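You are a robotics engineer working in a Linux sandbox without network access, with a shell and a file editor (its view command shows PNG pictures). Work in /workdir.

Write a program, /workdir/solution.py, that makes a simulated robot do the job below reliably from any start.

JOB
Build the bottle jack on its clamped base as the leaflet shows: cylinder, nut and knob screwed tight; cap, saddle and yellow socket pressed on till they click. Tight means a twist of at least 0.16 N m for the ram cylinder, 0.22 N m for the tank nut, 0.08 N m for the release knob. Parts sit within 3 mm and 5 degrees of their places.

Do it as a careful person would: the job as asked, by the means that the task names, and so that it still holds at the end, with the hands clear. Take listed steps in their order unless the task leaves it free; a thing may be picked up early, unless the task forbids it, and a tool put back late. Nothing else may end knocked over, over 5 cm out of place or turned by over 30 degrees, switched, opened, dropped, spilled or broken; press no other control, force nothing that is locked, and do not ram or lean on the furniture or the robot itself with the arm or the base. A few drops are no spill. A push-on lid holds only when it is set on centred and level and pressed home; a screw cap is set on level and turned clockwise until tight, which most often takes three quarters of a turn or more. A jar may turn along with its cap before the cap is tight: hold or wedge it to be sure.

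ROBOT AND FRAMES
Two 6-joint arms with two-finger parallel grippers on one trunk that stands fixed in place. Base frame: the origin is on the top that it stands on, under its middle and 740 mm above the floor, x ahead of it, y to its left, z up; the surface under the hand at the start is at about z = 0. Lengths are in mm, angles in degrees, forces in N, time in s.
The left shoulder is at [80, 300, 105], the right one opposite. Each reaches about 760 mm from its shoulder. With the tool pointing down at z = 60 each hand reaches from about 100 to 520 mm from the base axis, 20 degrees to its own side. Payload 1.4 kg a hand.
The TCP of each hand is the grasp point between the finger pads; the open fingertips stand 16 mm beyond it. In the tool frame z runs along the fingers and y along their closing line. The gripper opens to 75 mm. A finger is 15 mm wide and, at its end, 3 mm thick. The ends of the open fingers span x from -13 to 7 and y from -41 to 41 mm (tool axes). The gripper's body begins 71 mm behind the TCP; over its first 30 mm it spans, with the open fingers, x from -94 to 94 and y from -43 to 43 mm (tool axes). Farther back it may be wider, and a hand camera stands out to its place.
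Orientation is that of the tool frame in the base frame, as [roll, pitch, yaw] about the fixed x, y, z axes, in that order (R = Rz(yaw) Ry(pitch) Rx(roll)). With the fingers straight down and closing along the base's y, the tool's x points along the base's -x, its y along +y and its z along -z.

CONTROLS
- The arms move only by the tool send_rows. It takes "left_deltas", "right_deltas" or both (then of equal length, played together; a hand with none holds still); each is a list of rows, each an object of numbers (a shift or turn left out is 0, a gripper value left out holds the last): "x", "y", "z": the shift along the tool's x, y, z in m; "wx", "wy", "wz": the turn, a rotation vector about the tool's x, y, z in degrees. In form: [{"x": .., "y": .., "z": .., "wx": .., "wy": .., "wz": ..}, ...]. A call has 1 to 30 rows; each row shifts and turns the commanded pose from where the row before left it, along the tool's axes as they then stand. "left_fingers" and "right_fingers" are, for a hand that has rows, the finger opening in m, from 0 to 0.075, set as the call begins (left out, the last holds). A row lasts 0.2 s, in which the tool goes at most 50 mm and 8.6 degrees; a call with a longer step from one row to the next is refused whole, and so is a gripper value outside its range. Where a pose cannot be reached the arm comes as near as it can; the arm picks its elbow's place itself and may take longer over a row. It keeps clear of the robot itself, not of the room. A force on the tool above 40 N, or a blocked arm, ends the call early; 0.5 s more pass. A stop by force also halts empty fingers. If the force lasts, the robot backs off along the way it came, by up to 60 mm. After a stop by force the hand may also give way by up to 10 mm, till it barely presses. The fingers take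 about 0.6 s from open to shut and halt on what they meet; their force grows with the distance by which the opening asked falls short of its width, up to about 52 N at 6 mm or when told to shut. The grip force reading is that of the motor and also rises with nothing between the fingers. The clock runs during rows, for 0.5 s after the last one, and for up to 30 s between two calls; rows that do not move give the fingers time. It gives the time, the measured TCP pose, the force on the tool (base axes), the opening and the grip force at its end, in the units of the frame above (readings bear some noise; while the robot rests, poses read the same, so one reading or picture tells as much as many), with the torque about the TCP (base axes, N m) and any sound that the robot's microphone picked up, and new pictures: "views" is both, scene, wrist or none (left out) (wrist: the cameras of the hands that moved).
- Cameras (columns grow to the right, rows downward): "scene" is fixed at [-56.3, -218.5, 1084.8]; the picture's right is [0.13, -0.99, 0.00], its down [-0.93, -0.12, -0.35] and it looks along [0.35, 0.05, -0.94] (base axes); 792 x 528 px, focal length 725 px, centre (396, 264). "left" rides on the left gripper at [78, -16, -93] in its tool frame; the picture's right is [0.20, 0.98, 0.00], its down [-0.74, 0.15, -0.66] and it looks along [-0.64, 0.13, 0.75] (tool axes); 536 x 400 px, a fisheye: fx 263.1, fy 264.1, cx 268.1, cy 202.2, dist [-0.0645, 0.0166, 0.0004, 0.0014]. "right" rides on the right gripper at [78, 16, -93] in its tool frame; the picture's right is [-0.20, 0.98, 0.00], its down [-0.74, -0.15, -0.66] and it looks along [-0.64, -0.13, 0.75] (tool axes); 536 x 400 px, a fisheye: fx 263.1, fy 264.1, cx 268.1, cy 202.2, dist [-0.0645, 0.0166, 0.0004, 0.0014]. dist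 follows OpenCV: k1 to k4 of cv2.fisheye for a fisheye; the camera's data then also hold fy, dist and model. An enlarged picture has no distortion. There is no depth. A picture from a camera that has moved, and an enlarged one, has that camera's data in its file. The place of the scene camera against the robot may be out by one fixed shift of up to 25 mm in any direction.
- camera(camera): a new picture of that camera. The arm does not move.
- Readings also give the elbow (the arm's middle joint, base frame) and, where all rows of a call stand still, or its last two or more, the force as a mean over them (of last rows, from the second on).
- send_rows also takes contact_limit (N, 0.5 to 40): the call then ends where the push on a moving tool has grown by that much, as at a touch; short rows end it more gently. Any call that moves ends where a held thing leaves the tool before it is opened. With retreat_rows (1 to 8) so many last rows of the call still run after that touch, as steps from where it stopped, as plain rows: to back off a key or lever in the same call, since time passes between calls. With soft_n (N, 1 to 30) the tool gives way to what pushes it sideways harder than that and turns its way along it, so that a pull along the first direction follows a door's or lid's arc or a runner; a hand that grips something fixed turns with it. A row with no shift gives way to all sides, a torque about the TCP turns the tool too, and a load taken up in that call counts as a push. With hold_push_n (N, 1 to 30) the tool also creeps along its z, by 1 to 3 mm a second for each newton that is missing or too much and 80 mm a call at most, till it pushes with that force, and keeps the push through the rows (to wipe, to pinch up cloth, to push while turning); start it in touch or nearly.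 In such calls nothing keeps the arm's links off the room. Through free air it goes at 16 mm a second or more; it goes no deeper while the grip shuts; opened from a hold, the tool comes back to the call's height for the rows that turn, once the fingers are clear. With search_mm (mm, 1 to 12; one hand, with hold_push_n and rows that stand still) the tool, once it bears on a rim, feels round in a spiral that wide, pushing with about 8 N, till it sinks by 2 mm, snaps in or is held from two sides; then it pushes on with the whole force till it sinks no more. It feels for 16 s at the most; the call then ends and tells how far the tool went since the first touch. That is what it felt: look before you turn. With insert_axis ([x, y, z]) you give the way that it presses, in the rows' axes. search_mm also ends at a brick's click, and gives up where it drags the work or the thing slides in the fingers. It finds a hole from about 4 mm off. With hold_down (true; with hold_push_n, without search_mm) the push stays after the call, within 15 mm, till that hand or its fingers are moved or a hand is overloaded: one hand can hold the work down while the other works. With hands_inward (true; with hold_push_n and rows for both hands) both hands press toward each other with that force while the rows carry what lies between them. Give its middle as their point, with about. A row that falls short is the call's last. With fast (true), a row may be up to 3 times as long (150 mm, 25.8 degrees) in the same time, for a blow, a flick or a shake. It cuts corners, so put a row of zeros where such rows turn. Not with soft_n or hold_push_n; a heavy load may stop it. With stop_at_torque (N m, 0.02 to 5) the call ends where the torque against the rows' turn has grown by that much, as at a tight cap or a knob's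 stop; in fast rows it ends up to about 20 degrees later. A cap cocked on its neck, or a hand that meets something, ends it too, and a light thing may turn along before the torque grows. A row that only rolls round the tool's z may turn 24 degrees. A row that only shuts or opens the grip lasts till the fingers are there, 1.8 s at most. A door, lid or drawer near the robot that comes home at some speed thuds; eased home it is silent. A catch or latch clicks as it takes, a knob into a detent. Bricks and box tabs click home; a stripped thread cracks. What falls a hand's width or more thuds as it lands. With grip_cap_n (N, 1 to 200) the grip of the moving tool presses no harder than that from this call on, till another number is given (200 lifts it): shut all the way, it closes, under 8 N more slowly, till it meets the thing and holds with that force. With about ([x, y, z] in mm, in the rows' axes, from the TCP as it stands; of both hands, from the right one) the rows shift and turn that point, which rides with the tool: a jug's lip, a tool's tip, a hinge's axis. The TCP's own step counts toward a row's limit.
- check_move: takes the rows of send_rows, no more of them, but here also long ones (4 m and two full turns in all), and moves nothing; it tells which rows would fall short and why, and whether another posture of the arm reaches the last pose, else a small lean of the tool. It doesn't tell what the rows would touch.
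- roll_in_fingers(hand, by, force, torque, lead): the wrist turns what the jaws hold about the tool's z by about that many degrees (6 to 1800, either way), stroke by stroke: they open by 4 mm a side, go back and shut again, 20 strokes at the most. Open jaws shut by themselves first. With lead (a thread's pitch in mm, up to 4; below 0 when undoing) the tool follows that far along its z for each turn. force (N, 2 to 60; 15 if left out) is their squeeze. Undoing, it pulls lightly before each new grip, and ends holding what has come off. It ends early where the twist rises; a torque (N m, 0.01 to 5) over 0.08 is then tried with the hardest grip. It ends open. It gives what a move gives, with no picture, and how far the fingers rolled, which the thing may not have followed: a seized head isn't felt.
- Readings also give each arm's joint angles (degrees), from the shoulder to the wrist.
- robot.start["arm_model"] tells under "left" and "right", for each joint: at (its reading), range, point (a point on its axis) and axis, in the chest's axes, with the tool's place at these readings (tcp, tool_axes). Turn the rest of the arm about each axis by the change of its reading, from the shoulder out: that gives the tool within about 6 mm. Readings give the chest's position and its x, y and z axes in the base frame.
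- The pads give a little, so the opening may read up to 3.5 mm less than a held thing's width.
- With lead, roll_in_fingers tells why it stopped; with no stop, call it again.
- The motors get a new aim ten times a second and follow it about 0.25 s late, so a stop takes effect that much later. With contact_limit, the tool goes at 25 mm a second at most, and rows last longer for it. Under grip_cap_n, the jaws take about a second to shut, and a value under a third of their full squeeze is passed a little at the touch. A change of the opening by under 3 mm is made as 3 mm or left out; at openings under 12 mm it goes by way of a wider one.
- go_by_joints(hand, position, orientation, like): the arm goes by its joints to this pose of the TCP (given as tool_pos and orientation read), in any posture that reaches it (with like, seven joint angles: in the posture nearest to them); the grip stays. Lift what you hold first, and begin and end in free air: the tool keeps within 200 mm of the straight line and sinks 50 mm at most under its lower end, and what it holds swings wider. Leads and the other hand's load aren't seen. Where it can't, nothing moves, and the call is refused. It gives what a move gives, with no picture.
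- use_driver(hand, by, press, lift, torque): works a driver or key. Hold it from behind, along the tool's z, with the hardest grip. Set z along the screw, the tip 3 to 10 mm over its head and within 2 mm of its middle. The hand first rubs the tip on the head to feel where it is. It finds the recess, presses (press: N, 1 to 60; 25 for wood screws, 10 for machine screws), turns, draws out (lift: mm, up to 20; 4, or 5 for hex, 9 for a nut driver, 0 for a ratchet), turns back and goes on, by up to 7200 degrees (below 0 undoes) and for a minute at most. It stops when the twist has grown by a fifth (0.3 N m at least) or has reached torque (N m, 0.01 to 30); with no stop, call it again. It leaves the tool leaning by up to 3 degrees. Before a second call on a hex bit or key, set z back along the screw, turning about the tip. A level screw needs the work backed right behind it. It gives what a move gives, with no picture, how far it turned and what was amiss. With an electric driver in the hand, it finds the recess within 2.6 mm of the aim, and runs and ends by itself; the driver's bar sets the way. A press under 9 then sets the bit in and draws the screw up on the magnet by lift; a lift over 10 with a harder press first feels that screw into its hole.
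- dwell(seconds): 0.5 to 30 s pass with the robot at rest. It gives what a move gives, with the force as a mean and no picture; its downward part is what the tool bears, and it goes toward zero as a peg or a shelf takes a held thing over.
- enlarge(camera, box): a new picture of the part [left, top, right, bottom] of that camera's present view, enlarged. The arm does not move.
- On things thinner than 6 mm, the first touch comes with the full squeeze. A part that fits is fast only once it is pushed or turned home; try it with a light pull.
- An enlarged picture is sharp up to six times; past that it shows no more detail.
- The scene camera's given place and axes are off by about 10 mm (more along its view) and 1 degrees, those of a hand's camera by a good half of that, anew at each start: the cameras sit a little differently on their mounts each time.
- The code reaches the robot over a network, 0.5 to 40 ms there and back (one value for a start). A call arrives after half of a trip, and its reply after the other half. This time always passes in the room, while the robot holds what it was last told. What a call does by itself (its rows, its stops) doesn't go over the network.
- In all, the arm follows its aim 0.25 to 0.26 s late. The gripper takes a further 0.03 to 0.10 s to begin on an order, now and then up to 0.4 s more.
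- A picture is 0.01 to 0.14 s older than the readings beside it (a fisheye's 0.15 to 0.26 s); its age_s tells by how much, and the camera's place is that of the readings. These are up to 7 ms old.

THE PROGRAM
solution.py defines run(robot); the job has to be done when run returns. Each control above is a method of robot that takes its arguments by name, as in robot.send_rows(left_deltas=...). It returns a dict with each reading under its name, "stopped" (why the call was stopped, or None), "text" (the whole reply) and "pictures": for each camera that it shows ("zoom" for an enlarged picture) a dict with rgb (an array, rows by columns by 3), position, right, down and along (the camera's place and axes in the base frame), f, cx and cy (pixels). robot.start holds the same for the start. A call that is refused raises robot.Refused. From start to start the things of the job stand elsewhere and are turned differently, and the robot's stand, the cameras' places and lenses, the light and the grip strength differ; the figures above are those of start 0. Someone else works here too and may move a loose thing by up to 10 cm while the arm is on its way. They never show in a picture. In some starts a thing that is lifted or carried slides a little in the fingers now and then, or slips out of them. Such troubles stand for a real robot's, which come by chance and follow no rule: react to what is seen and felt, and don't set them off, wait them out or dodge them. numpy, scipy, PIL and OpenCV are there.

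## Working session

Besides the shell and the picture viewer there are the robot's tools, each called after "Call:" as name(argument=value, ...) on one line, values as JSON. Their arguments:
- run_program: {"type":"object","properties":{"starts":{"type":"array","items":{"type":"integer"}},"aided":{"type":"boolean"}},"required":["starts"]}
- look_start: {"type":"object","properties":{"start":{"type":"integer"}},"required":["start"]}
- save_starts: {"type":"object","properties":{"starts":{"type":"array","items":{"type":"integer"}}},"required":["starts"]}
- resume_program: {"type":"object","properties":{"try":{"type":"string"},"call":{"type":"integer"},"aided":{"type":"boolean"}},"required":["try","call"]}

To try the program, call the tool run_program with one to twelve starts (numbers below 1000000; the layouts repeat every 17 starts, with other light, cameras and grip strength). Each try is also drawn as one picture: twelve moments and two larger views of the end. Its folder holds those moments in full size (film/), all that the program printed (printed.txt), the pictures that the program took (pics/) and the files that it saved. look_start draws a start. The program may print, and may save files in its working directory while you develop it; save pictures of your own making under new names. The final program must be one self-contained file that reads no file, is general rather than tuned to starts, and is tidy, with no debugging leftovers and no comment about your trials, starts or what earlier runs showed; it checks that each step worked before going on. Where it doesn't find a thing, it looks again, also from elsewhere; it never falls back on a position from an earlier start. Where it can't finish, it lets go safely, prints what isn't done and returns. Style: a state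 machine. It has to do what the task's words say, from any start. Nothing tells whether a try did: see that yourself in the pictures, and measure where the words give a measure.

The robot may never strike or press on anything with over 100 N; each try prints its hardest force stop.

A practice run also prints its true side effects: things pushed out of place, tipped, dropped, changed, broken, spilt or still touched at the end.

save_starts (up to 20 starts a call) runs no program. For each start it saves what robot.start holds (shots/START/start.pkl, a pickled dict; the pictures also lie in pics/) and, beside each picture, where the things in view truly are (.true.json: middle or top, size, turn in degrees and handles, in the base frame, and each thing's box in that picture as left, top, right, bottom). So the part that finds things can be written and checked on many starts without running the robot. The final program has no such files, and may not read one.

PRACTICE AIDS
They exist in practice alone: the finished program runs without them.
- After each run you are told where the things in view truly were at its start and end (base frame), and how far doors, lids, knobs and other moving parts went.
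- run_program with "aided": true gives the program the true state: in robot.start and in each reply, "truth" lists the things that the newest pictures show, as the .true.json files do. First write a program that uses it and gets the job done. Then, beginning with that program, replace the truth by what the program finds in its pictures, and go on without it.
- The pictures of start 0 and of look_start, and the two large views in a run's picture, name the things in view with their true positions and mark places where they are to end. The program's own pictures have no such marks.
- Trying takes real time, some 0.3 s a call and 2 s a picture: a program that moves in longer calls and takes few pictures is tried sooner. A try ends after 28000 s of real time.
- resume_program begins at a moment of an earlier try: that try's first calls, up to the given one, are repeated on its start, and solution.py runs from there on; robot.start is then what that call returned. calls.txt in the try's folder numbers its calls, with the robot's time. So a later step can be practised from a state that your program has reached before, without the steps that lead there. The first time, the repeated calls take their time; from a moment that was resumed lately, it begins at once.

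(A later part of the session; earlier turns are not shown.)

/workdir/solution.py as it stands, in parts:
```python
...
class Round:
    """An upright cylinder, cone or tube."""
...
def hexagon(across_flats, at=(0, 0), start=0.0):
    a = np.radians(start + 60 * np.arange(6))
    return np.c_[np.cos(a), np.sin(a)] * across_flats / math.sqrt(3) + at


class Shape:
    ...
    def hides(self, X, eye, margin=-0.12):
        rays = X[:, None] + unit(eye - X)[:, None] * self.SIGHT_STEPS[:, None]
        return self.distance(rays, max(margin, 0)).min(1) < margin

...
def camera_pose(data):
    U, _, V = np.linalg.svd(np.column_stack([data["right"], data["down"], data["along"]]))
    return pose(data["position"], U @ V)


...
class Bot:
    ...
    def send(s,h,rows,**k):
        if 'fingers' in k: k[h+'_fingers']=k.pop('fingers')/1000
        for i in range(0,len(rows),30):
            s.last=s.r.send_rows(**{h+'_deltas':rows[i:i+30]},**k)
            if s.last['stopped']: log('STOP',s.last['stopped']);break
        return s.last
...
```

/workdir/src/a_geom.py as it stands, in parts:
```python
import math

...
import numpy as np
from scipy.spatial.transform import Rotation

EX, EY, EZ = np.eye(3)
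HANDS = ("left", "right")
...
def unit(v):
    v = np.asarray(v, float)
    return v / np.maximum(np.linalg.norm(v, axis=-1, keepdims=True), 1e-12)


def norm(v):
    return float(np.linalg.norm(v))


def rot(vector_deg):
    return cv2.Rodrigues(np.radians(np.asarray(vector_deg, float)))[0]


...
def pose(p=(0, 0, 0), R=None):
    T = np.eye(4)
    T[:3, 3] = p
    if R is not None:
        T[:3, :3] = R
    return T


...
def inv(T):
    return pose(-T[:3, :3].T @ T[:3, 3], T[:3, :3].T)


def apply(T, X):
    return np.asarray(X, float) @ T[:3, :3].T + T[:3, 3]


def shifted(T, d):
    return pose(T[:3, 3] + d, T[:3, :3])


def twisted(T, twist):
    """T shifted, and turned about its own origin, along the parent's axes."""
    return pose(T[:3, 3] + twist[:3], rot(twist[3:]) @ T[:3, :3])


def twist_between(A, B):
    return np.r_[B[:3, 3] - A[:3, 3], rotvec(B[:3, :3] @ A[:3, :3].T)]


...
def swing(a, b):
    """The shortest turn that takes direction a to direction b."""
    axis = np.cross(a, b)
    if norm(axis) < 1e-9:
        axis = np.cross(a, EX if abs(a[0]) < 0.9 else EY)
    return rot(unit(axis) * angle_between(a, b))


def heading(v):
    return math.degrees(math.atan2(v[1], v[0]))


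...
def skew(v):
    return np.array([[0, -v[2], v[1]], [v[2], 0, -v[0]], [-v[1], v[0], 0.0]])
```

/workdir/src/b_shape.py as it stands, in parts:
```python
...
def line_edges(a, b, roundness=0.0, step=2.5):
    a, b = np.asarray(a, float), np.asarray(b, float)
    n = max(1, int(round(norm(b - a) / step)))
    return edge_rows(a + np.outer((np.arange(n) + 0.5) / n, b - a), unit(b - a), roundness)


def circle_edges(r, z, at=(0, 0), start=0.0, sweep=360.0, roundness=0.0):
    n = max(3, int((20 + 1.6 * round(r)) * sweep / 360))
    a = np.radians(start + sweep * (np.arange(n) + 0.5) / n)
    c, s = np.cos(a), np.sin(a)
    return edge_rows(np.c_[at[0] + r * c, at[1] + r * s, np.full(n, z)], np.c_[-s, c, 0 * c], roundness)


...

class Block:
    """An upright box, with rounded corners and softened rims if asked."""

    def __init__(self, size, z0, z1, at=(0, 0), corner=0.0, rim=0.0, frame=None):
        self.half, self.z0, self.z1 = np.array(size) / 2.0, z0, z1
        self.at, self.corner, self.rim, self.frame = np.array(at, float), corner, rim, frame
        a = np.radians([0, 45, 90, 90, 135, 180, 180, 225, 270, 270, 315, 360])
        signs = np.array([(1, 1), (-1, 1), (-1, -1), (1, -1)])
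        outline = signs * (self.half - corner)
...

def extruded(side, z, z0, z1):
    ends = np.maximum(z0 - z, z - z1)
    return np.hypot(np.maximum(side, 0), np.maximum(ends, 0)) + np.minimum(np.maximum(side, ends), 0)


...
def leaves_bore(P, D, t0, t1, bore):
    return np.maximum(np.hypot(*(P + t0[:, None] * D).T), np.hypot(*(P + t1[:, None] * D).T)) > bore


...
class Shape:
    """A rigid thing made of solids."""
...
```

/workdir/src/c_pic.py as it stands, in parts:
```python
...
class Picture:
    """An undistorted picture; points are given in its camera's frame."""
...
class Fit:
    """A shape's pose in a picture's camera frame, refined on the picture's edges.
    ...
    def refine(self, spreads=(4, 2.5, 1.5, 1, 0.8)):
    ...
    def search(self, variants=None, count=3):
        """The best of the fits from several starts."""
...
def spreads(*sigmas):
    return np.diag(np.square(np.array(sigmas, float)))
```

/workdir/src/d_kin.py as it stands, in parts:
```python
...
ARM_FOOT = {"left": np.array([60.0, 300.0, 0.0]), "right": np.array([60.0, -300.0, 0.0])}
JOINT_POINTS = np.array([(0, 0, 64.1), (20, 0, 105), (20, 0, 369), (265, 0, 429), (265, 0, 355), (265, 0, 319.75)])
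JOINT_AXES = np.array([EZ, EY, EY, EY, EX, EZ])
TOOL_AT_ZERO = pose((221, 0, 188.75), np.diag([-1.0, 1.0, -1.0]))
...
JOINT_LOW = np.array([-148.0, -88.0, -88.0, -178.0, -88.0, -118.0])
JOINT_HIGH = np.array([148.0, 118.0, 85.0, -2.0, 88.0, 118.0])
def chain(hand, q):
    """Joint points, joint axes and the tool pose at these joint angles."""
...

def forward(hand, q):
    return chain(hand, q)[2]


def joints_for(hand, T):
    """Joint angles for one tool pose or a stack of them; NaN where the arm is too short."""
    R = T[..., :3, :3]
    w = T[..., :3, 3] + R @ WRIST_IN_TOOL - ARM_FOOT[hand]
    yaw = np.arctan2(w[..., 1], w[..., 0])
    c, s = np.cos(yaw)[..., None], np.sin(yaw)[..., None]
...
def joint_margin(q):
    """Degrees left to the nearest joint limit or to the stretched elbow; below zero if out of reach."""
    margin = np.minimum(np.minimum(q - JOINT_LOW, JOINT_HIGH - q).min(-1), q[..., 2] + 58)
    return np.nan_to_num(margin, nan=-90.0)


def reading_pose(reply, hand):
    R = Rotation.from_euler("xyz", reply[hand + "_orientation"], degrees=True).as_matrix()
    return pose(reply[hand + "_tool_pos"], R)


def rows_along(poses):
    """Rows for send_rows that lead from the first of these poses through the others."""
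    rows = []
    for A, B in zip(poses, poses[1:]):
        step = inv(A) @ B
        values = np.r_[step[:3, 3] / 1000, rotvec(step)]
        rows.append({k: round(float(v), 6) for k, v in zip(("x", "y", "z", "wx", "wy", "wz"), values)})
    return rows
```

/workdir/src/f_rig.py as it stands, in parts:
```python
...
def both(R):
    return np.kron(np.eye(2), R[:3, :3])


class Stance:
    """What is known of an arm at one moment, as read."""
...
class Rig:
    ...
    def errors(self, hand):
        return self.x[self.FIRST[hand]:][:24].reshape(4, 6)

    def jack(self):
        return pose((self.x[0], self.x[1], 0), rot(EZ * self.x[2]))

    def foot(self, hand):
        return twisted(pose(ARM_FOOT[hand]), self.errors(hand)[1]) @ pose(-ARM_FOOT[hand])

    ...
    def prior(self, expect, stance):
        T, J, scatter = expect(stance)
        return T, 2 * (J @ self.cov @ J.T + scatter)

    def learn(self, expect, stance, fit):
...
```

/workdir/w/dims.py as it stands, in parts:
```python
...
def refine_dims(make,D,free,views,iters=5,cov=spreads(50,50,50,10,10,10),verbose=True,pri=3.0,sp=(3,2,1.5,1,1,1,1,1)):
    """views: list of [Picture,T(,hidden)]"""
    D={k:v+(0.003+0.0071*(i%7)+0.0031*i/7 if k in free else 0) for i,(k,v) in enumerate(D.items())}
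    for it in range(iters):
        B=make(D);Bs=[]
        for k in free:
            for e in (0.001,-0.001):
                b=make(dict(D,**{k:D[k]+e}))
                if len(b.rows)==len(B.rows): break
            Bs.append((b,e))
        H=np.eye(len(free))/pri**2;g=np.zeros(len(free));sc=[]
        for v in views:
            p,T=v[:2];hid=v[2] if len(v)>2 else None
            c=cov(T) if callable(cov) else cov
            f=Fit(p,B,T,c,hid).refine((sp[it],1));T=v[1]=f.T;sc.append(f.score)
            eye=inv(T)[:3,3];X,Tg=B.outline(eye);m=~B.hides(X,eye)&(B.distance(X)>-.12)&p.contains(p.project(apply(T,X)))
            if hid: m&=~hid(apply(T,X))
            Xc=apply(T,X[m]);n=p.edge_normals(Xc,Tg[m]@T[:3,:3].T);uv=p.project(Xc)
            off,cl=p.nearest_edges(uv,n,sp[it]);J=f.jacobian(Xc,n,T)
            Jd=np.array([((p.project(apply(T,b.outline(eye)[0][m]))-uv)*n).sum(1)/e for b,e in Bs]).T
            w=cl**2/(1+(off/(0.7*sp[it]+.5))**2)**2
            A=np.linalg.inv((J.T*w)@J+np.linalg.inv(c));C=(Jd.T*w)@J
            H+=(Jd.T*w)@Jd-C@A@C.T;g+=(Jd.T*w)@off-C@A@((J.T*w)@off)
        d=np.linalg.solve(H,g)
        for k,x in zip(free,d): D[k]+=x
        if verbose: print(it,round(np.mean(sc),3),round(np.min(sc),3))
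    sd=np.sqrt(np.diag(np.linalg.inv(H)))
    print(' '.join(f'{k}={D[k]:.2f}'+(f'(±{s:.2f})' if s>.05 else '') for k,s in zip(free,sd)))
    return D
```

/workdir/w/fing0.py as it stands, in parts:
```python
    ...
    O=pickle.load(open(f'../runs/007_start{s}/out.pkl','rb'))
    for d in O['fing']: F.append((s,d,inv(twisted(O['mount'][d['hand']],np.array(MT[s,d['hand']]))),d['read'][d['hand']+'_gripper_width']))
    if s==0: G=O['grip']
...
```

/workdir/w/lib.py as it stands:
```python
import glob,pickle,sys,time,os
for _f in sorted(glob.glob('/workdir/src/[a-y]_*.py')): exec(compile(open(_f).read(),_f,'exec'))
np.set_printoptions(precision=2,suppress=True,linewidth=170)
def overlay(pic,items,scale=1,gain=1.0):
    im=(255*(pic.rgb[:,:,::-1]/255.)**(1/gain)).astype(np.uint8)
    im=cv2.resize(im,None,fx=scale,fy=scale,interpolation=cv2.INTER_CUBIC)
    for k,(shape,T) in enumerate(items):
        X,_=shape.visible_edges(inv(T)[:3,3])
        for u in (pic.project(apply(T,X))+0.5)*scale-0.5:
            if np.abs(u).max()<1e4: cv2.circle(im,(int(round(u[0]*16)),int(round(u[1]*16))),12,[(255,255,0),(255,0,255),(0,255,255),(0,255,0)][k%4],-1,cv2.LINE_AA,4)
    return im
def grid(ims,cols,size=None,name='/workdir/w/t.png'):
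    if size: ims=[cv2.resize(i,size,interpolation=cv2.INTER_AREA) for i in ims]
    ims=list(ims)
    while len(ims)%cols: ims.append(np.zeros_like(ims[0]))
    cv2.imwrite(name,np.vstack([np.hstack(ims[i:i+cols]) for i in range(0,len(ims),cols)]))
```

```bash
cd /workdir; python3 - <<'E'
s=open('src/b_shape.py').read()
a=s.index('class Block:');b=s.index('def extruded(')
s=s[:a]+'''class Hull:
    """A convex solid on these corners, with edges between the listed pairs, and perhaps a bore along z."""

    def __init__(self, corners, lines=(), bore=0.0, frame=None):
        self.corners, self.lines, self.bore, self.frame = np.array(corners, float), lines, bore, frame
        planes = np.unique(np.round(ConvexHull(self.corners).equations, 5), axis=0)
        self.normals, self.offsets = planes[:, :3].T, -planes[:, 3]

    def distance(self, X):
        d = (X @ self.normals - self.offsets).max(-1)
        return np.maximum(d, self.bore - np.hypot(X[..., 0], X[..., 1])) if self.bore else d

    def blocks(self, X, D, margin):
        rate = D @ self.normals + 1e-12
        t = (self.offsets + margin - X @ self.normals) / rate
        t0, t1 = np.where(rate < 0, t, 0).max(1).clip(0, 2), np.where(rate > 0, t, 1).min(1).clip(-1, 1)
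        return (t0 < t1) & leaves_bore(X[:, :2], D[:, :2], t0, t1, self.bore - margin) if self.bore else t0 < t1

    def edges(self):
        rows = [line_edges(self.corners[a], self.corners[b]) for a, b in self.lines]
        if self.bore:
            rows.append(circle_edges(self.bore, self.corners[:, 2].max()))
        return np.vstack(rows + [np.zeros((0, 7))])


def prism(outline, z0, z1, smooth=False, **more):
    n = len(outline)
    lines = [(k + level, (k + 1) % n + level) for k in range(n) for level in (0, n)]
    lines += [] if smooth else [(k, k + n) for k in range(n)]
    return Hull([(*xy, z) for z in (z0, z1) for xy in outline], lines, **more)


def box(x0, x1, y0, y1, z0, z1, **more):
    return prism([(x0, y0), (x1, y0), (x1, y1), (x0, y1)], z0, z1, **more)


def rounded(x0, x1, y0, y1, r):
    """The outline of a rectangle with rounded corners."""
    centres = ((x1 - r, y1 - r), (x0 + r, y1 - r), (x0 + r, y0 + r), (x1 - r, y0 + r))
    return [(x + r * math.cos(a), y + r * math.sin(a)) for k, (x, y) in enumerate(centres)
            for a in np.linspace(k, k + 1, 7 if r > 8 else 4) * math.pi / 2]


'''+s[b:]
open('src/b_shape.py','w').write(s)
s=open('src/a_geom.py').read()
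s=s.replace('from scipy.spatial.transform','from scipy.spatial import ConvexHull\nfrom scipy.spatial.transform')
open('src/a_geom.py','w').write(s)
E
cd w; python3 - <<'E'
s=open('dims.py').read()
s=s.replace('''        B=make(D);Bs=[]
        for k in free:
            for e in (0.001,-0.001):
                b=make(dict(D,**{k:D[k]+e}))
                if len(b.rows)==len(B.rows): break
            Bs.append((b,e))
''','''        cache={}
        def shapes(*a):
            if a in cache: return cache[a]
            B=make(D,*a);Bs=[]
            for k in free:
                for e in (0.001,-0.001):
                    b=make(dict(D,**{k:D[k]+e}),*a)
                    if len(b.rows)==len(B.rows): break
                Bs.append((b,e))
            cache[a]=B,Bs;return B,Bs
''').replace('''            c=cov(T) if callable(cov) else cov
            f=Fit(p,B,T,c,hid).refine((sp[it],1))''','''            o=v[3] if len(v)>3 else {}
            B,Bs=shapes(*o.get('args',()));c=o.get('cov',cov)
            f=Fit(p,B,o.get('guess',T),c,hid);f.T=T;f.refine((sp[it],1))''').replace("g+=(Jd.T*w)@off-C@A@((J.T*w)@off)","g+=(Jd.T*w)@off-C@A@((J.T*w)@off-np.linalg.inv(c)@twist_between(f.guess,T))")
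open('dims.py','w').write(s)
E
cat > fing2.py <<'E'
from lib import *
from dims import refine_dims
F,G=pickle.load(open('fing.pkl','rb'));gT=pickle.load(open('gT.pkl','rb'))
D=dict(tz=17,tf=5,tb=-5,ty=0,to=3,kz=-8,kf=5.5,kb=-29,ky=0,kby=0,ko=7.4,rf=5,ro=20,ry=0)
def make(D,w):
    g=type('o',(),D);S=[]
    for s in (1,-1):
        def P(pts): return [(x,s*(y+w/2),z) for x,y,z in pts]
        knee=[(g.kf,g.ky,g.kz),(g.kb,g.kby,g.kz),(g.kf,g.ko,g.kz),(g.kb,g.ko,g.kz)]
        S.append(Hull(P(knee+[(g.tf,g.ty,g.tz),(g.tb,g.ty,g.tz),(g.tf,g.to,g.tz),(g.tb,g.to,g.tz)]),[(1,5),(2,6),(3,7),(4,5),(4,6),(6,7),(0,4)]))
        S.append(Hull(P(knee+[(g.rf,g.ry,-40),(-60,0,-40),(g.rf,g.ro,-40),(-60,g.ro,-40)]),[(2,6)]))
    return Shape(*S)
V=[[Picture(d),T,None,dict(args=(round(w),),guess=T,cov=spreads(.7,.7,.7,.15,.15,.3))] for s,d,T,w in F]
V+=[[Picture(d),T,None,dict(args=(75,),guess=T,cov=spreads(2,2,2,.2,.2,.2))] for d,T in zip(G,gT)]
for v in V: v[1]=Fit(v[0],make(D,*v[3]['args']),v[1],v[3]['cov']).search().T
D=refine_dims(make,D,[k for k in D if k!='ry'],V,8,sp=(5,4,3,2,2,1.5,1.5,1))
for v in V[::2]: print(both(inv(v[1]))@twist_between(v[3]['guess'],v[1]))
grid([overlay(V[i][0],[(make(D,*V[i][3]['args']),V[i][1])],1,2) for i in (18,5,25)],3)
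E
python3 fing2.py
```

```text
0 0.697 0.544
1 0.806 0.669
2 0.822 0.698
3 0.822 0.702
4 0.823 0.704
5 0.823 0.708
6 0.825 0.713
7 0.824 0.702
tz=15.97(±0.21) tf=5.70(±0.17) tb=-5.78(±0.19) ty=-0.01 to=2.90 kz=-11.75(±0.21) kf=5.96(±0.18) kb=-30.37(±0.27) ky=0.57 kby=0.59 ko=7.70(±0.05) rf=6.20(±0.20) ro=19.26(±0.13)
[-0.21 -0.33  0.6   0.06 -0.03 -0.03]
[ 0.11 -0.54  0.22 -0.16  0.07  0.25]
[ 0.14  0.38 -0.75 -0.16 -0.05  0.24]
[ 0.62  0.66 -1.13  0.16  0.09  0.01]
[ 0.32 -0.33  0.21  0.09 -0.03 -0.01]
[ 0.32 -0.32  0.7  -0.18  0.04  0.18]
[-0.37  0.04 -1.   -0.17 -0.04  0.21]
[-0.39  0.11 -0.45  0.13 -0.07  0.04]
[-0.03  0.27  0.53  0.03 -0.01  0.04]
[ 0.27  0.15  0.34 -0.21  0.05  0.3 ]
[ 0.13 -0.7  -0.41  0.07 -0.   -0.05]
[ 0.42 -0.59 -0.58  0.33  0.08 -0.29]
[-1.22 -1.19  3.16  0.    0.16 -0.06]
[ 0.64 -1.29  3.92  0.1  -0.04  0.15]
[-0.69  1.74  3.66  0.15  0.01  0.02]
[-2.1  -0.35  4.36  0.19  0.01  0.24]
```

View /workdir/w/t.png

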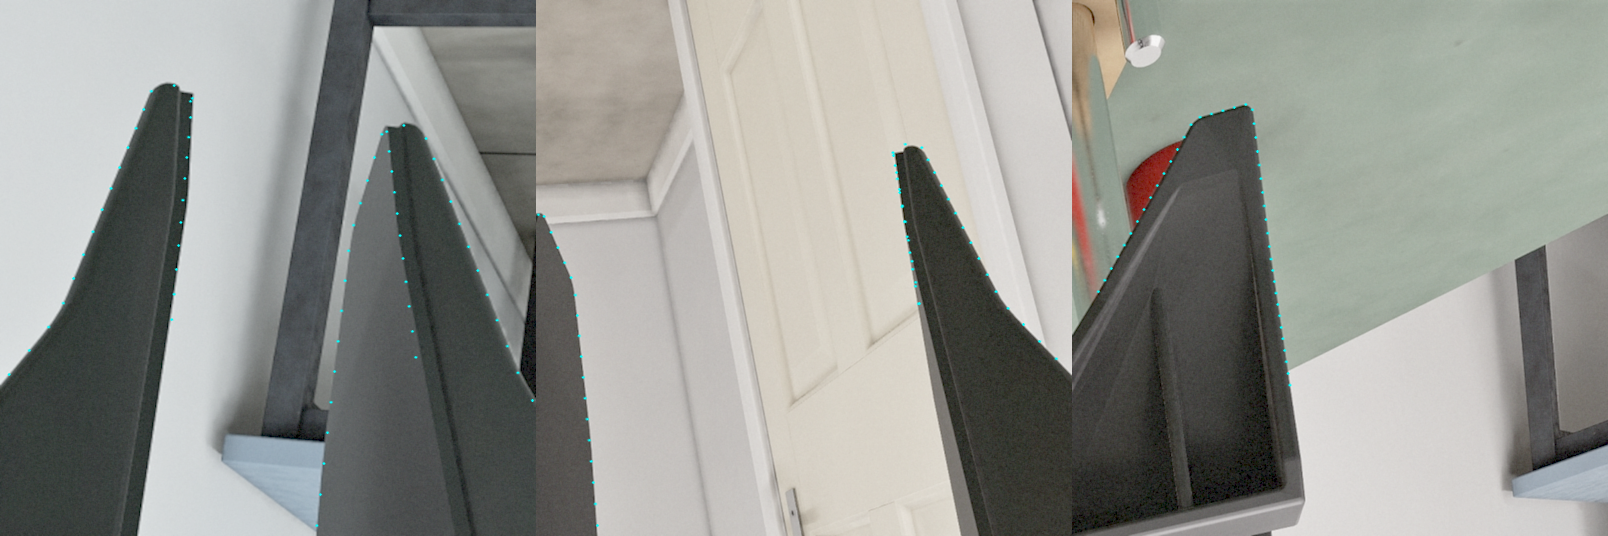

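```bash
cd /workdir; cat > src/e_models.py <<'E'
# ---------------------------------------------------------------------------
# The things of the job. A part's origin is the middle of its foot, z is its
# axis. The jack's origin is on the table under the ram, x toward the pump.
# ---------------------------------------------------------------------------

Z_TO_X = np.array([[0, 0, 1.0], [1, 0, 0], [0, 1, 0]])
Z_TO_Y = rot(EX * -90)


def jack_shape():
    arc = 5.73 * np.array([(math.cos(a), math.sin(a)) for a in np.linspace(0, math.pi, 7)])
    solids = [
        prism(rounded(-41.57, 113.63, -57.62, 49.54, 13.5), 0.67, 15.0, smooth=True),
        Round(16.6, 25.0, 24.25, bore=16.43),
        Round(16.6, 32.15, 9.8, bore=4.12, at=(50, -40.05)),
        Round(16.6, 22.27, 10.03, at=(50, 34.05)),
        Round(22.27, 29.06, 5.71, at=(50, 34.05)),
        Round(29.06, 30.43, 5.71, 4.34, at=(50, 34.05)),
        Round(16.6, 58.12, 10.94, bore=6.06, at=(92, -2)),
        prism(np.vstack([arc + (0, 76.76), (0, 22.18) - arc]), -2.8, 2.8, smooth=True, frame=pose((92, 28, 0), Z_TO_X)),
    ]
    for x in (-51.97, 123.97):
        solids += [prism(hexagon(12.93, (x, -33.93), 30), 23.66, 28.8),
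                   box(x - 19.3, x + 19.3, -43.3, -24.6, 16.6, 23.4)]
    return Shape(*solids)


def hand_shape(opening):
    """The fingers and the gripper's body in the tool frame."""
    solids = [Hull(box(-94, 5, -43, 43, -83, -60).corners), Hull(box(-73, -15, -29, 29, -200, -83).corners)]
    knee = [(6, 0.57, -11.75), (-30.4, 0.59, -11.75), (6, 7.7, -11.75), (-30.4, 7.7, -11.75)]
    tip = [(5.7, 0, 16), (-5.8, 0, 16), (5.7, 2.9, 16), (-5.8, 2.9, 16)]
    root = [(6.2, 0, -40), (-64, 0, -40), (6.2, 19.26, -40), (-64, 19.26, -40)]
    heel = [(x, y, z) for x in (6, -93) for y in (0, 24) for z in (-50, -65)]
    for side in (1, -1):
        for corners, lines in ((knee + tip, [(1, 5), (2, 6), (3, 7), (4, 5), (4, 6), (6, 7)]),
                               (knee + root, [(2, 6)]), (root + heel, [])):
            solids.append(Hull((np.array(corners) + (0, opening / 2, 0)) * (1, side, 1), lines))
    return Shape(*solids)


SHAPES = {
    "jack": jack_shape(),
    "knob": Shape(Round(0, 10, 3.8), Round(10, 14, 7), Round(14, 21, 5), Round(21, 31.8, 11.8), Round(31.8, 33, 11.8, 10.6)),
    "cap": Shape(Round(0, 8, 9, bore=6), Round(8, 13.5, 9), Round(13.5, 15, 9, 7.4)),
    "seal": Shape(Round(0, 4, 29, bore=25)),
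    "cylinder": Shape(Round(0, 112, 16, bore=12.6)),
    "ram": Shape(Round(0, 134, 12), Round(134, 140.6, 7), Round(140.6, 142, 7, 5.6)),
    "tank": Shape(Round(0, 100, 28, bore=25)),
    "nut": Shape(Round(0, 10, 28, bore=16.4), prism(hexagon(44), 10, 23, bore=12.8)),
    "saddle": Shape(Round(0, 8, 15, bore=7.3), Round(8, 16, 15)),
    "plunger": Shape(Round(0, 58.6, 5.8), Round(58.6, 60, 5.8, 4.4)),
    "socket": Shape(Round(-32, 32, 9.5, bore=7.3, frame=pose((0, 0, 22.5), Z_TO_Y)),
                    box(-9, -6, -12, 32, 0, 10), box(6, 9, -12, 32, 0, 10), box(-9, 9, -12, 32, 10, 13.5)),
    "rack": Shape(box(-32, 32, -93, 93, 0, 26), Round(25.99, 26, 6.6, at=(0, -65)), Round(25.99, 26, 13, at=(0, -7)),
                  Round(25.99, 26, 17, at=(0, 56))),
    "rest": Shape(box(-40, 40, -36, 36, 0, 4), box(-40, 40, -16, -8, 4, 12), box(-40, 40, 8, 16, 4, 12)),
    "stand": Shape(box(-45, 45, -32, 32, 0, 4), box(-45, -3, -32, 32, 4, 22), box(17, 38, -32, 32, 4, 10),
                   Round(21.99, 22, 4.5, at=(-24, 0))),
    "leaflet": Shape(prism([(-96, 0), (96, 0), (96, 265)], -210, 210, frame=pose(R=Z_TO_X))),
}


E
cat > src/g_arm.py <<'E'
# ---------------------------------------------------------------------------
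# Room to move
# ---------------------------------------------------------------------------

class Setback(Exception):
    """A step did not work out; the state machine looks again and goes on."""


def hand_spheres(opening):
    """Spheres (x, y, z, r in the tool frame) that fill the fingers, the body and the camera."""
    finger = np.array([
        (4, 1.5, 14.3, 1.8), (-4, 1.5, 14.3, 1.8), (3.5, 2, 8, 2.4), (-3, 2, 8, 2.4), (-9.5, 2, 8, 2.4),
        (3, 2.8, 0, 3.1), (-6, 2.8, 0, 3.1), (-15.5, 2.8, 0, 3.1), (2, 3.8, -10, 4.1), (-11, 3.8, -10, 4.1),
        (-23.5, 3.8, -10, 4.1), (0, 6, -22, 6.3), (-17, 6, -22, 6.3), (-34, 6, -22, 6.3),
        (-2, 9, -36, 9.3), (-24, 9, -36, 9.3), (-47, 9, -36, 9.3),
        (-5, 12, -53, 14), (-30, 12, -53, 14), (-56, 12, -53, 14), (-81, 12, -56, 14)])
    finger = finger + (0, opening / 2, 0, 0)
    body = [(x, y, -73, 14) for x in (-8, -32, -56, -80) for y in (-31, -10, 10, 31)]
    rest = [(-44, 0, -105, 31), (-82, 0, -93, 20), (-44, 0, -140, 31), (-44, 0, -172, 36),
            (85, 16, -104, 21), (85, -16, -104, 21), (45, 0, -110, 16), (10, 0, -114, 14)]
    return np.vstack([finger, finger * (1, -1, 1, 1), body, rest])


def part_spheres(name, T):
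    """Points spread over a part's surface, as spheres."""
    rows = SHAPES[name].rows
    rims, axes = rows[rows[:, 6] == 0], rows[rows[:, 6] > 0]
    rims = rims[::len(rims) // 60 + 1]
    depth = np.minimum(axes[:, :3] - SHAPES[name].low, SHAPES[name].high - axes[:, :3]).min(1)
    axes = axes[depth > axes[:, 6] - 0.1][::4]
    return np.c_[apply(T, np.vstack([rims, axes])[:, :3]), np.r_[rims[:, 6], axes[:, 6]]]


def link_spheres(hand, q):
    """Spheres that fill an arm's links, from its foot to its wrist; q may be a stack."""
    q = np.radians(np.atleast_2d(q))
    out = np.stack([np.cos(q[:, 0]), np.sin(q[:, 0]), 0 * q[:, 0]], 1)

    def offset(angle, ahead, up):
        c, s = np.cos(angle)[:, None], np.sin(angle)[:, None]
        return out * (ahead * c + up * s) + EZ * (up * c - ahead * s)

    shoulder = ARM_FOOT[hand] + offset(0 * q[:, 0], 20, 105)
    elbow = shoulder + offset(q[:, 1], 0, 264)
    knuckle, wrist = (elbow + offset(q[:, 1] + q[:, 2], ahead, 60) for ahead in (40, 245))
    pitch = q[:, 1:4].sum(1)
    spheres = [(ARM_FOOT[hand] + 35 * EZ + 0 * out, 42), (shoulder - 12 * out - 12 * EZ, 50)]
    spheres += [(shoulder + (elbow - shoulder) * t, 34) for t in (0.15, 0.32, 0.5, 0.68, 0.85)] + [(elbow, 48)]
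    spheres += [(knuckle + (wrist - knuckle) * t, 38) for t in (0, 0.25, 0.5, 0.75, 1)]
    spheres += [(wrist + offset(pitch, 45, -35), 36), (wrist + offset(pitch, 70, -74), 38)]
    return np.stack([np.c_[centre, np.full(len(q), r)] for centre, r in spheres], 1)


MAST = np.array([(0, 0, 20, 52)] + [(-0.4 * z, 0, 70 + z, 30) for z in range(0, 500, 35)]
                + [(-190, 0, z, 35) for z in range(560, 760, 50)] + [(-130, y, 740, 70) for y in (-45, 45)])


def sphere_gaps(centres, radii, others):
    flat = centres.reshape(-1, 3)
    return (cdist(flat, others[:, :3]) - others[:, 3]).min(1).reshape(centres.shape[:-1]) - radii


class Arm:
    """One arm: its readings, its true pose, and its moves."""

    def __init__(self, cell, hand):
        self.cell, self.hand = cell, hand
        self.play, self.load = 0.0, 0.0
        self.held, self.grip = None, None
        self.q = joints_for(hand, self.reading())

    def value(self, key):
        return self.cell.reply[f"{self.hand}_{key}"]

    def reading(self):
        return reading_pose(self.cell.reply, self.hand)

    def note_reply(self):
        q = joints_for(self.hand, self.reading())
        self.play = float(np.clip(self.play - (q[0] - self.q[0]), -FIRST_JOINT_PLAY, FIRST_JOINT_PLAY))
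        self.q = q

    def stance(self):
        return Stance(self.hand, self.q, self.play, self.load)

    def tool(self):
        return self.cell.rig.tool(self.stance())

    def joints(self, T):
        return self.cell.rig.joints(self.hand, T)

    def margin(self, T):
        return joint_margin(self.joints(T))

    def other(self):
        return self.cell.arms[HANDS[1 - HANDS.index(self.hand)]]

    def spheres(self):
        spheres = hand_spheres(self.value("gripper_width"))
        return spheres if self.held is None else np.vstack([spheres, part_spheres(self.held, self.grip)])

    def clearance(self, T, spheres, ignore=(), other_arm=True):
        """For each tool pose, the least gap of the arm and these tool spheres to all that is around."""
        q = self.joints(T)
        links = link_spheres(self.hand, np.nan_to_num(q))
        centres = spheres[:, :3] @ T[:, :3, :3].transpose(0, 2, 1) + T[:, None, :3, 3]
        own = np.linalg.norm(centres[:, :, None] - links[:, None, :7, :3], axis=3) - links[:, None, :7, 3]
        least = (own.min(2) - spheres[:, 3]).min(1) - 8
        centres = np.concatenate([centres, links[:, 4:, :3]], 1)
        radii = np.r_[spheres[:, 3], links[0, 4:, 3]]
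        radii = radii + np.clip((radii - 6) * 0.35, 0, 8)
        others = self.other().body() if other_arm else np.zeros((0, 4))
        gaps = sphere_gaps(centres, radii + 8, np.vstack([MAST, others]))
        if "table" not in ignore:
            gaps = np.minimum(gaps, centres[..., 2] - radii)
        else:
            gaps = np.minimum(gaps, np.where(radii > 5, centres[..., 2] - radii, 99))
        for name, (shape, place, spare) in self.cell.obstacles().items():
            if name not in ignore:
                gaps = np.minimum(gaps, shape.distance(apply(inv(place), centres), radii + 30) - radii - spare)
        return np.minimum(least, gaps.min(1))

    def body(self):
        spheres = self.spheres()
        spheres = spheres[spheres[:, 3] > 3]
        return np.vstack([link_spheres(self.hand, self.q)[0], np.c_[apply(self.tool(), spheres[:, :3]), spheres[:, 3] + 8]])

    # -- moves ---------------------------------------------------------------

    def send(self, rows, fingers=None, **options):
        """Play rows; gives the reason if the robot stopped them early."""
        if fingers is not None:
            options[self.hand + "_fingers"] = float(np.clip(fingers, 0, 75)) / 1000
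        for k in range(0, len(rows), 30):
            stopped = self.cell.call("send_rows", **{self.hand + "_deltas": rows[k:k + 30]}, **options)["stopped"]
            if stopped:
                return stopped
        return None

    def reading_for(self, T):
        return self.cell.rig.reading_for(self.hand, T, self.play, self.load)

    def line(self, goal, step=20.0, turn=6.0, rest=1, **options):
        """Go straight to a true tool pose, by at most `step` mm and `turn` degrees a row."""
        start = self.reading()
        way = twist_between(start, self.reading_for(goal))
        if not np.isfinite(way).all():
            raise Setback("a pose is out of reach")
        n = max(1, math.ceil(norm(way[:3]) / step), math.ceil(norm(way[3:]) / turn))
        return self.send(rows_along([twisted(start, way * k / n) for k in range(n + 1)]) + [{}] * rest, **options)

    def way_is_clear(self, q0, q1, spheres, ends, wanted):
        """Whether the joint-space line keeps the wanted gap, which may taper to that at the route's ends."""
        n = int(np.abs((q1 - q0) * (1, 1, 1, 0.6, 0.5, 0.3)).max() / 2) + 2
        qs = q0 + np.outer(np.linspace(0, 1, n), q1 - q0)
        rig = self.cell.rig
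        T = rig.foot(self.hand) @ forward(self.hand, qs + rig.errors(self.hand)[0])
        needed = np.min([gap - 1.5 + 0.12 * np.linalg.norm(T[:, :3, 3] - at, axis=1) for at, gap in ends], 0)
        return bool((self.clearance(T, spheres) > np.minimum(needed, wanted)).all())

    def route(self, goal):
        """Joint waypoints from here to a true tool pose, or None."""
        q0, q1, spheres = self.q, joints_for(self.hand, self.reading_for(goal)), self.spheres()
        if joint_margin(q1) < -0.5:
            return None
        T = np.array([self.tool(), goal])
        ends = list(zip(T[:, :3, 3], self.clearance(T, spheres)))

        def raised(q, by):
            back = np.clip(q[1] + 10, -0.4 * by, 0.6 * by)
            return np.clip(q - (0, back, by - back, 0, 0, 0), np.maximum(JOINT_LOW, (-999, -999, -56, -999, -999, -999)), JOINT_HIGH)

        lifts = sorted(((a, b) for a in (0, 10, 22, 36, 52) for b in (0, 10, 22, 36, 52)), key=sum)
        options = [[raised(q0, a)] * (a > 0) + [raised(q1, b)] * (b > 0) for a, b in lifts]
        high = [np.r_[q[0], -12, -22, -8, 0, q[5] / 2] for q in (q0, q1)]
        options += [[raised(q0, a)] + high + [raised(q1, b)] for a in (0, 15, 35) for b in (0, 15, 35)]
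        known = {}
        for wanted in (28, 12):
            for vias in options:
                path = [q0] + vias + [q1]
                for a, b in zip(path, path[1:]):
                    key = wanted, a.tobytes(), b.tobytes()
                    if key not in known:
                        known[key] = self.way_is_clear(a, b, spheres, ends, wanted)
                    if not known[key]:
                        break
                else:
                    return path
        return None

    def travel(self, goal):
        """Go to a true tool pose by a way that is clear of everything known."""
        path = self.route(goal)
        if path is None:
            raise Setback("no clear way for the arm")
        fine = np.vstack([np.linspace(a, b, int(np.abs(b - a).max() * 3) + 2) for a, b in zip(path, path[1:])])
        poses = forward(self.hand, fine)
        shifts = np.linalg.norm(np.diff(poses[:, :3, 3], axis=0), axis=1)
        turns = np.degrees(np.linalg.norm(np.diff(poses[:, :3, :3], axis=0), axis=(1, 2)) / math.sqrt(2))
        effort = np.r_[0, np.cumsum(np.maximum(shifts / 40, turns / 7.4))]
        marks = np.linspace(0.4, effort[-1] - 0.3, math.ceil(effort[-1]) + 1) if effort[-1] > 1 else []
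        picks = np.r_[0, np.searchsorted(effort, marks), len(poses) - 1].astype(int)
        stopped = self.send(rows_along(poses[picks]) + [{}])
        if stopped:
            raise Setback(f"the arm was stopped on its way ({stopped})")

    def rise(self, height):
        """Lift the tool straight up to a height, leaning it outward where the wrist needs that."""
        poses = [self.reading()]
        while poses[-1][2, 3] < height:
            T = shifted(poses[-1], 12 * EZ)
            axis = np.cross(unit((T[:3, 3] - ARM_FOOT[self.hand]) * (1, 1, 0)), EZ)
            leaned = [twisted(T, np.r_[0, 0, 0, axis * lean]) for lean in range(9)]
            poses.append(next((T for T in leaned if joint_margin(joints_for(self.hand, T)) > 2), leaned[4]))
        return self.send(rows_along(poses)) if len(poses) > 1 else None

    def park(self):
        """Fold the arm up on its own side, out of the other's way."""
        q = np.array([55.0 if self.hand == "left" else -55.0, -25, -10, -8, 0, 0])
        if np.abs(self.q - q).max() > 8:
            self.travel(self.cell.rig.tool(Stance(self.hand, q)))


E
python3 - <<'E'
s=open('src/d_kin.py').read()
s=s.replace('''def forward(hand, q):
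    return chain(hand, q)[2]
''','''def forward(hand, q):
    """The tool pose at these joint angles; q may be a stack."""
    q, T = np.radians(q), pose(ARM_FOOT[hand])
    for k, (point, axis) in enumerate(zip(JOINT_POINTS, JOINT_AXES)):
        angle, K = q[..., k, None, None], np.zeros((4, 4))
        K[:3, :3], K[:3, 3] = skew(axis), -skew(axis) @ point
        T = T @ (np.eye(4) + np.sin(angle) * K + (1 - np.cos(angle)) * (K @ K))
    return T @ TOOL_AT_ZERO
''')
open('src/d_kin.py','w').write(s)
s=open('src/a_geom.py').read()
s=s.replace('from scipy.spatial.transform','from scipy.spatial.distance import cdist\nfrom scipy.spatial.transform')
open('src/a_geom.py','w').write(s)
E
cat > src/h_cell.py <<'E'
# ---------------------------------------------------------------------------
# The work cell: robot, cameras and what is known of the things
# ---------------------------------------------------------------------------

WALL = Shape(Hull(box(-1500, 1500, 385, 600, 0, 1500).corners, [(0, 1), (2, 6)]))
FREE_VIEW = unit((0, -0.36, 1))


class Cell:
    def __init__(self, robot):
        self.robot, self.reply = robot, robot.start
        self.lenses = robot.start["pictures"]
        mounts = {hand: inv(reading_pose(self.reply, hand)) @ camera_pose(self.lenses[hand]) for hand in HANDS}
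        self.rig = Rig(dict(mounts, scene=camera_pose(self.lenses["scene"])))
        self.arms = {hand: Arm(self, hand) for hand in HANDS}
        self.things = {}

    def call(self, control, **arguments):
        try:
            self.reply = getattr(self.robot, control)(**arguments)
        except self.robot.Refused as why:
            raise Setback(f"the robot refused a move ({why})") from None
        for arm in self.arms.values():
            arm.note_reply()
        return self.reply

    def obstacles(self):
        """Shape, pose and extra berth of all that the arms must keep off."""
        known = {name: (SHAPES[name], T, 8 if name == "leaflet" else 0) for name, T in self.things.items()}
        if "jack" in self.things:
            known["wall"] = WALL, self.things["jack"], 0
        return known

    # -- pictures ------------------------------------------------------------

    def stance(self, camera):
        return self.arms[camera].stance() if camera in HANDS else None

    def pixels(self, camera, X):
        """Where points of the camera's frame lie in its plain picture."""
        lens = self.lenses[camera]
        xy = X[:, :2] / np.maximum(X[:, 2:], 1.0)
        if lens.get("model") == "fisheye":
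            r = np.linalg.norm(xy, axis=1, keepdims=True) + 1e-9
            angle = np.arctan(r)
            xy = xy / r * angle * np.polyval(np.r_[lens["dist"][::-1], 1], angle ** 2)
        return xy * (lens["f"], lens.get("fy", lens["f"])) + (lens["cx"], lens["cy"])

    def shoot(self, camera, points=None):
        """An enlarged picture that takes in these points of the base frame, or the camera's free view."""
        size = np.array(self.lenses[camera]["rgb"].shape[1::-1])
        if points is not None:
            uv = self.pixels(camera, apply(inv(self.rig.camera(self.stance(camera))), points))
            uv = np.clip(uv, 0, size)
            middle, half = (uv.min(0) + uv.max(0)) / 2, np.maximum(np.ptp(uv, axis=0) / 2, size[1] / 13)
            frame = np.r_[np.maximum(middle - half, 0), np.minimum(middle + half, size)]
        else:
            frame = np.tile(size, 2) * ((0.2, 0.08, 0.8, 0.62) if camera in HANDS else (0, 0, 1, 1))
        picture = Picture(self.robot.enlarge(camera=camera, box=[int(v) for v in frame])["pictures"]["zoom"])
        picture.camera, picture.stance = camera, None
        if camera in HANDS:
            arm = self.arms[camera]
            q = joints_for(camera, picture.told @ inv(self.rig.mounts[camera]))
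            picture.stance = Stance(camera, q, arm.play, arm.load)
        return picture

    def cover(self, picture, ignore=()):
        """A test for which points of a picture's frame lie behind the fingers or other known things."""
        to_camera = inv(self.rig.camera(picture.stance))
        covers = [(SHAPES[name], inv(to_camera @ T), -0.3) for name, T in self.things.items() if name not in ignore]
        if picture.camera in HANDS:
            arm, mount = self.arms[picture.camera], self.rig.mount(picture.camera)
            if "hand" not in ignore:
                covers.append((hand_shape(round(arm.value("gripper_width"))), mount, 0.5))
            if arm.held is not None and arm.held not in ignore:
                covers.append((SHAPES[arm.held], inv(arm.grip) @ mount, 0.6))

        def hidden(X):
            hit = np.zeros(len(X), bool)
            for shape, back, margin in covers:
                Y, eye = apply(back, X), back[:3, 3]
                near = np.linalg.norm(np.cross(unit(Y - eye), shape.middle - eye), axis=1) < shape.radius + 2
                if near.any():
                    hit[near] |= shape.hides(Y[near], eye, margin)
            return hit

        return hidden

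    def viewpoints(self, arm, target, distances, slants):
        """Tool poses, clear of everything, from which the hand's camera sees a point beside its fingers."""
        looks = np.array([rot(EZ * turn) @ rot(EY * (180 - slant)) @ rot(EZ * roll) @ swing(FREE_VIEW, EZ)
                          for slant in slants for turn in range(0, 360, 30) for roll in range(0, 360, 30)])
        T = np.tile(np.eye(4), (len(distances), len(looks), 1, 1))
        T[..., :3, :3] = looks
        T[..., :3, 3] = target - np.array(distances)[:, None, None] * (looks @ FREE_VIEW)
        T = T.reshape(-1, 4, 4) @ inv(self.rig.mount(arm.hand))
        T = T[arm.margin(T) > 4]
        return T[arm.clearance(T, arm.spheres()) > 30] if len(T) else T

    # -- calibration ---------------------------------------------------------

    def sight_fingers(self, arm):
        """Measure where the hand's camera sits against its fingers."""
        opening = arm.value("gripper_width")
        picture = self.shoot(arm.hand, apply(arm.tool(), [(0, side * (opening / 2 + 22), z)
                                                           for side in (1, -1) for z in (28, -25)]))
        guess, cov = self.rig.prior(self.rig.expect_fingers, picture.stance)
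        nearer = unit(guess[:3, 3]) * min(6.0, math.sqrt(cov[2, 2]))
        fit = Fit(picture, hand_shape(opening), guess, cov).search([shifted(guess, nearer * k) for k in (0, -1, 1)], 5)
        log("fingers", arm.hand, opening, fit.score, twist_between(guess, fit.T))  # dev
        if fit.score > 0.55:
            self.rig.learn(self.rig.expect_fingers, picture.stance, fit)
        return fit.score > 0.55

    def sight_jack(self, camera, picture=None):
        """Measure a camera's pose against the jack's base, and learn from it."""
        picture = picture or self.shoot(camera, apply(self.rig.jack(), JACK_FRAME))
        guess, cov = self.rig.prior(self.rig.expect_jack, picture.stance)
        cov = cov + spreads(1, 1, 1, 0.2, 0.2, 0.2)
        sight = unit(guess[:3, 3])
        depth, roll = math.sqrt(sight @ cov[:3, :3] @ sight), math.sqrt(sight @ cov[3:, 3:] @ sight)
        variants = [twisted(guess, np.r_[sight * a, sight * b]) for a in ((0, -12, 12) if depth > 6 else (0,))
                    for b in ((0, -3.5, 3.5, -7, 7) if roll > 2 else (0,))]
        fit = Fit(picture, SHAPES["jack"], guess, cov, self.cover(picture, ["jack"])).search(variants)
        good = fit.score > 0.5 and fit.share > 0.25
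        log("jack", camera, fit.score, fit.share, twist_between(guess, fit.T))  # dev
        if good:
            self.rig.learn(self.rig.expect_jack, picture.stance, fit)
            self.things["jack"] = self.rig.jack()
        return good


JACK_FRAME = np.array([(-75, -45, 0), (-75, -25, 25), (-45, 55, 0), (118, 55, 0), (148, -25, 25), (148, -45, 0),
                       (118, -65, 0), (-45, -65, 0), (92, 28, 90)])

E
sed -i 's/^def hand_shape/@functools.lru_cache(maxsize=32)\ndef hand_shape/' src/e_models.py; sed -i 's/^import math/import functools\nimport math/' src/a_geom.py
cat > w/dev.py <<'E'
import pickle,time,os
LOG=open('log.txt','w');T0=time.time()
np.set_printoptions(precision=2,suppress=True,linewidth=200)
cv2.setNumThreads(1)
NCALL=[0]
def log(*a): print(f'[{NCALL[0]}|{time.time()-T0:.0f}|{time.process_time():.0f}]',*[round(float(x),2) if isinstance(x,(float,np.floating)) else x for x in a],file=LOG,flush=True)
NAMES={'tank seal':'seal','jack ram':'ram','oil tank':'tank','pump plunger':'plunger','overload valve cap':'cap','release knob':'knob','ram cylinder':'cylinder','tank nut':'nut','jack saddle':'saddle','handle socket':'socket','valve stand':'stand','tube rack':'rack','seal rest':'rest','leaflet':'leaflet'}
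TRUTH={}
def true_pose(t): return pose((*t['centre'][:2],t['foot_top_z'][0] if not t['tilt'] else 0),rot(EZ*t['yaw']))
class Spy:
    def __init__(s,r):
        s.r=r;s.start=r.start;s.Refused=r.Refused;s.note(r.start)
    def note(s,r):
        for t in r.get('truth') or []: TRUTH[NAMES.get(t['name'],t['name'])]=dict(t,call=NCALL[0])
    def __getattr__(s,n):
        def f(**k):
            NCALL[0]+=1
            r=getattr(s.r,n)(**k);s.note(r);return r
        return f
def pack(p,cell):
    return dict(jpg=cv2.imencode('.png',p.rgb)[1],f=p.f,cx=p.centre[0]+.5,cy=p.centre[1]+.5,position=p.told[:3,3],right=p.told[:3,0],down=p.told[:3,1],along=p.told[:3,2],camera=p.camera,
      stance=None if p.stance is None else (p.stance.hand,p.stance.q,p.stance.play),opening=cell.arms[p.camera].value('gripper_width') if p.stance else 0)
E
cat > w/exp2.py <<'E'
def run(robot):
    robot=Spy(robot);c=Cell(robot);rng=np.random.default_rng(0)
    for a in c.arms.values(): a.rise(220)
    for a in c.arms.values(): a.park()
    robot.camera(camera='scene')
    for n,t in TRUTH.items(): c.things[n]=true_pose(t)
    J=c.things['stand']@pose((-238,-50,0));c.rig.x[:3]=c.rig.mean[:3]=[J[0,3],J[1,3],heading(J[:3,0])];c.rig.cov[:3,:3]=spreads(25,25,3)
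    c.things['jack']=J
    wide=[];close=[]
    arms=sorted(c.arms.values(),key=lambda a:norm(ARM_FOOT[a.hand]-J[:3,3]))
    for a in arms:
        V=c.viewpoints(a,apply(c.rig.jack(),(36,0,20)),(260,330,400),(15,35,55));log('views',len(V))
        for i in range(7):
            try: a.travel(V[rng.integers(len(V))])
            except Setback as e: log(e);continue
            if i<2: a.send([{}]*3,fingers=(25,75)[i]);c.sight_fingers(a)
            c.sight_jack(a.hand);wide.append(pack(c.shoot(a.hand),c))
        for n,t in list(TRUTH.items()):
            T=c.things[n]=true_pose(t)
            if (T[1,3]>0)!=(a.hand=='left'): continue
            S=SHAPES[n];m=apply(T,S.middle)
            for sl,ds in (((20,),(230,300)),((45,),(200,260)),((65,),(200,260))):
                V=c.viewpoints(a,m,np.array(ds)+(S.radius if n=='leaflet' else 0),sl)
                if not len(V): log('no view',n,sl);continue
                k=np.argmin(np.abs(a.joints(V)-a.q).max(1)+rng.uniform(0,40,len(V)))
                try: a.travel(V[k])
                except Setback as e: log(n,e);continue
                log(n,twist_between(V[k],a.tool()),a.q)
                close.append((n,pack(c.shoot(a.hand,apply(T,S.middle+(S.corners-S.middle)*1.1)),c)))
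                if sl==(20,): wide.append(pack(c.shoot(a.hand),c))
        a.park()
    c.sight_jack('scene');wide.append(pack(c.shoot('scene'),c))
    pickle.dump(dict(wide=wide,close=close,x=c.rig.x,cov=c.rig.cov,mounts=c.rig.mounts,truth=TRUTH),open('out.pkl','wb'))
E
cat > w/mk.sh <<'E'
#!/bin/bash
cd /workdir; (echo 'import os; os.environ["OPENBLAS_NUM_THREADS"]="1"'; cat src/[a-y]_*.py w/dev.py "$@") > solution.py; python3 -m py_compile solution.py
E
chmod +x w/mk.sh; w/mk.sh w/exp2.py
cat > w/fake.py <<'E'
"""dry run of solution.py against a kinematic stub (no real pictures)"""
import sys,os,pickle,json,numpy as np
os.makedirs('/tmp/fk',exist_ok=True);os.chdir('/tmp/fk')
G={};exec(compile(open('/workdir/solution.py').read(),'/workdir/solution.py','exec'),G)
from scipy.spatial.transform import Rotation as Ro
class R:
    class Refused(Exception): pass
    def __init__(s,k):
        s.start=pickle.load(open(f'/workdir/shots/{k}/start.pkl','rb'));s.start['truth']=sum([json.load(open(f'/workdir/shots/{k}/pics/000_{c}.true.json'))['things'] for c in('scene','left','right')],[])
        s.r=dict(s.start);s.M={h:G['inv'](G['reading_pose'](s.r,h))@G['camera_pose'](s.r['pictures'][h]) for h in('left','right')}
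    def send_rows(s,**k):
        s.r=dict(s.r)
        for h in('left','right'):
            T=G['reading_pose'](s.r,h)
            for r in k.get(h+'_deltas',[]):
                v=np.array([r.get(a,0) for a in('x','y','z','wx','wy','wz')],float);assert np.linalg.norm(v[:3])<=.05 and np.linalg.norm(v[3:])<=8.6,v
                T=T@G['pose'](v[:3]*1000,G['rot'](v[3:]))
            s.r[h+'_tool_pos']=T[:3,3];s.r[h+'_orientation']=Ro.from_matrix(T[:3,:3]).as_euler('xyz',degrees=True)
            if h+'_fingers' in k: s.r[h+'_gripper_width']=k[h+'_fingers']*1000
        return s.r
    def camera(s,camera): return s.r
    def enlarge(s,camera,box):
        d=dict(s.start['pictures'][camera])
        if camera!='scene':
            C=G['reading_pose'](s.r,camera)@s.M[camera];d.update(position=C[:3,3],right=C[:3,0],down=C[:3,1],along=C[:3,2])
        return {'pictures':{'zoom':d}}
G['run'](R(int(sys.argv[1])))
E
python3 w/fake.py 0; cut -c1-120 /tmp/fk/log.txt | grep -v jack | awk 'NR%4==1 || /no /'
```

```text
[5|0|0] views 109
[36|2|2] ram [-0.01 -0.   -0.01  0.    0.   -0.  ] [ 36.81  -5.96  38.33 -10.38 -55.59  98.24]
[45|2|2] tank [-0.09  0.88 -0.01 -0.01  0.    0.22] [ 23.68 -55.67  62.21 -61.3  -13.39  50.02]
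[54|2|2] nut [-0.    0.01  0.    0.    0.   -0.  ] [-65.91  -1.75  14.73 -13.61  -2.94  84.14]
[60|2|3] socket no clear way for the arm
[60|3|3] socket no clear way for the arm
[60|3|3] socket no clear way for the arm
[66|3|3] rack [-0.01  0.   -0.    0.    0.   -0.  ] [-58.95  -2.14  21.93 -21.07  42.53  77.05]
[96|5|5] seal [-0.23  0.72 -0.01 -0.    0.    0.22] [ 42.43 -33.96  40.63 -21.91 -14.83  87.64]
[106|5|5] cap [-0.91  0.95 -0.02 -0.01  0.    0.22] [ 39.01  11.03   6.56 -22.8   23.7   91.22]
[115|5|5] knob [-0.01 -0.01 -0.01 -0.    0.   -0.  ] [  9.65 -17.41  40.02 -32.99  42.85  87.21]
[124|5|5] saddle [-0.   -0.01 -0.   -0.    0.   -0.  ] [ 82.28 -17.29  32.23 -27.99 -16.84  77.61]
[134|5|6] stand [-0.01 -0.   -0.01 -0.    0.   -0.  ] [ 55.64   5.81  25.91 -38.73 -49.    39.73]
[143|5|6] rest [ 0.01  0.76 -0.01 -0.    0.    0.22] [-25.28 -24.89  46.77 -27.5   42.97  94.24]
[144|5|6] no view leaflet (20,)
```

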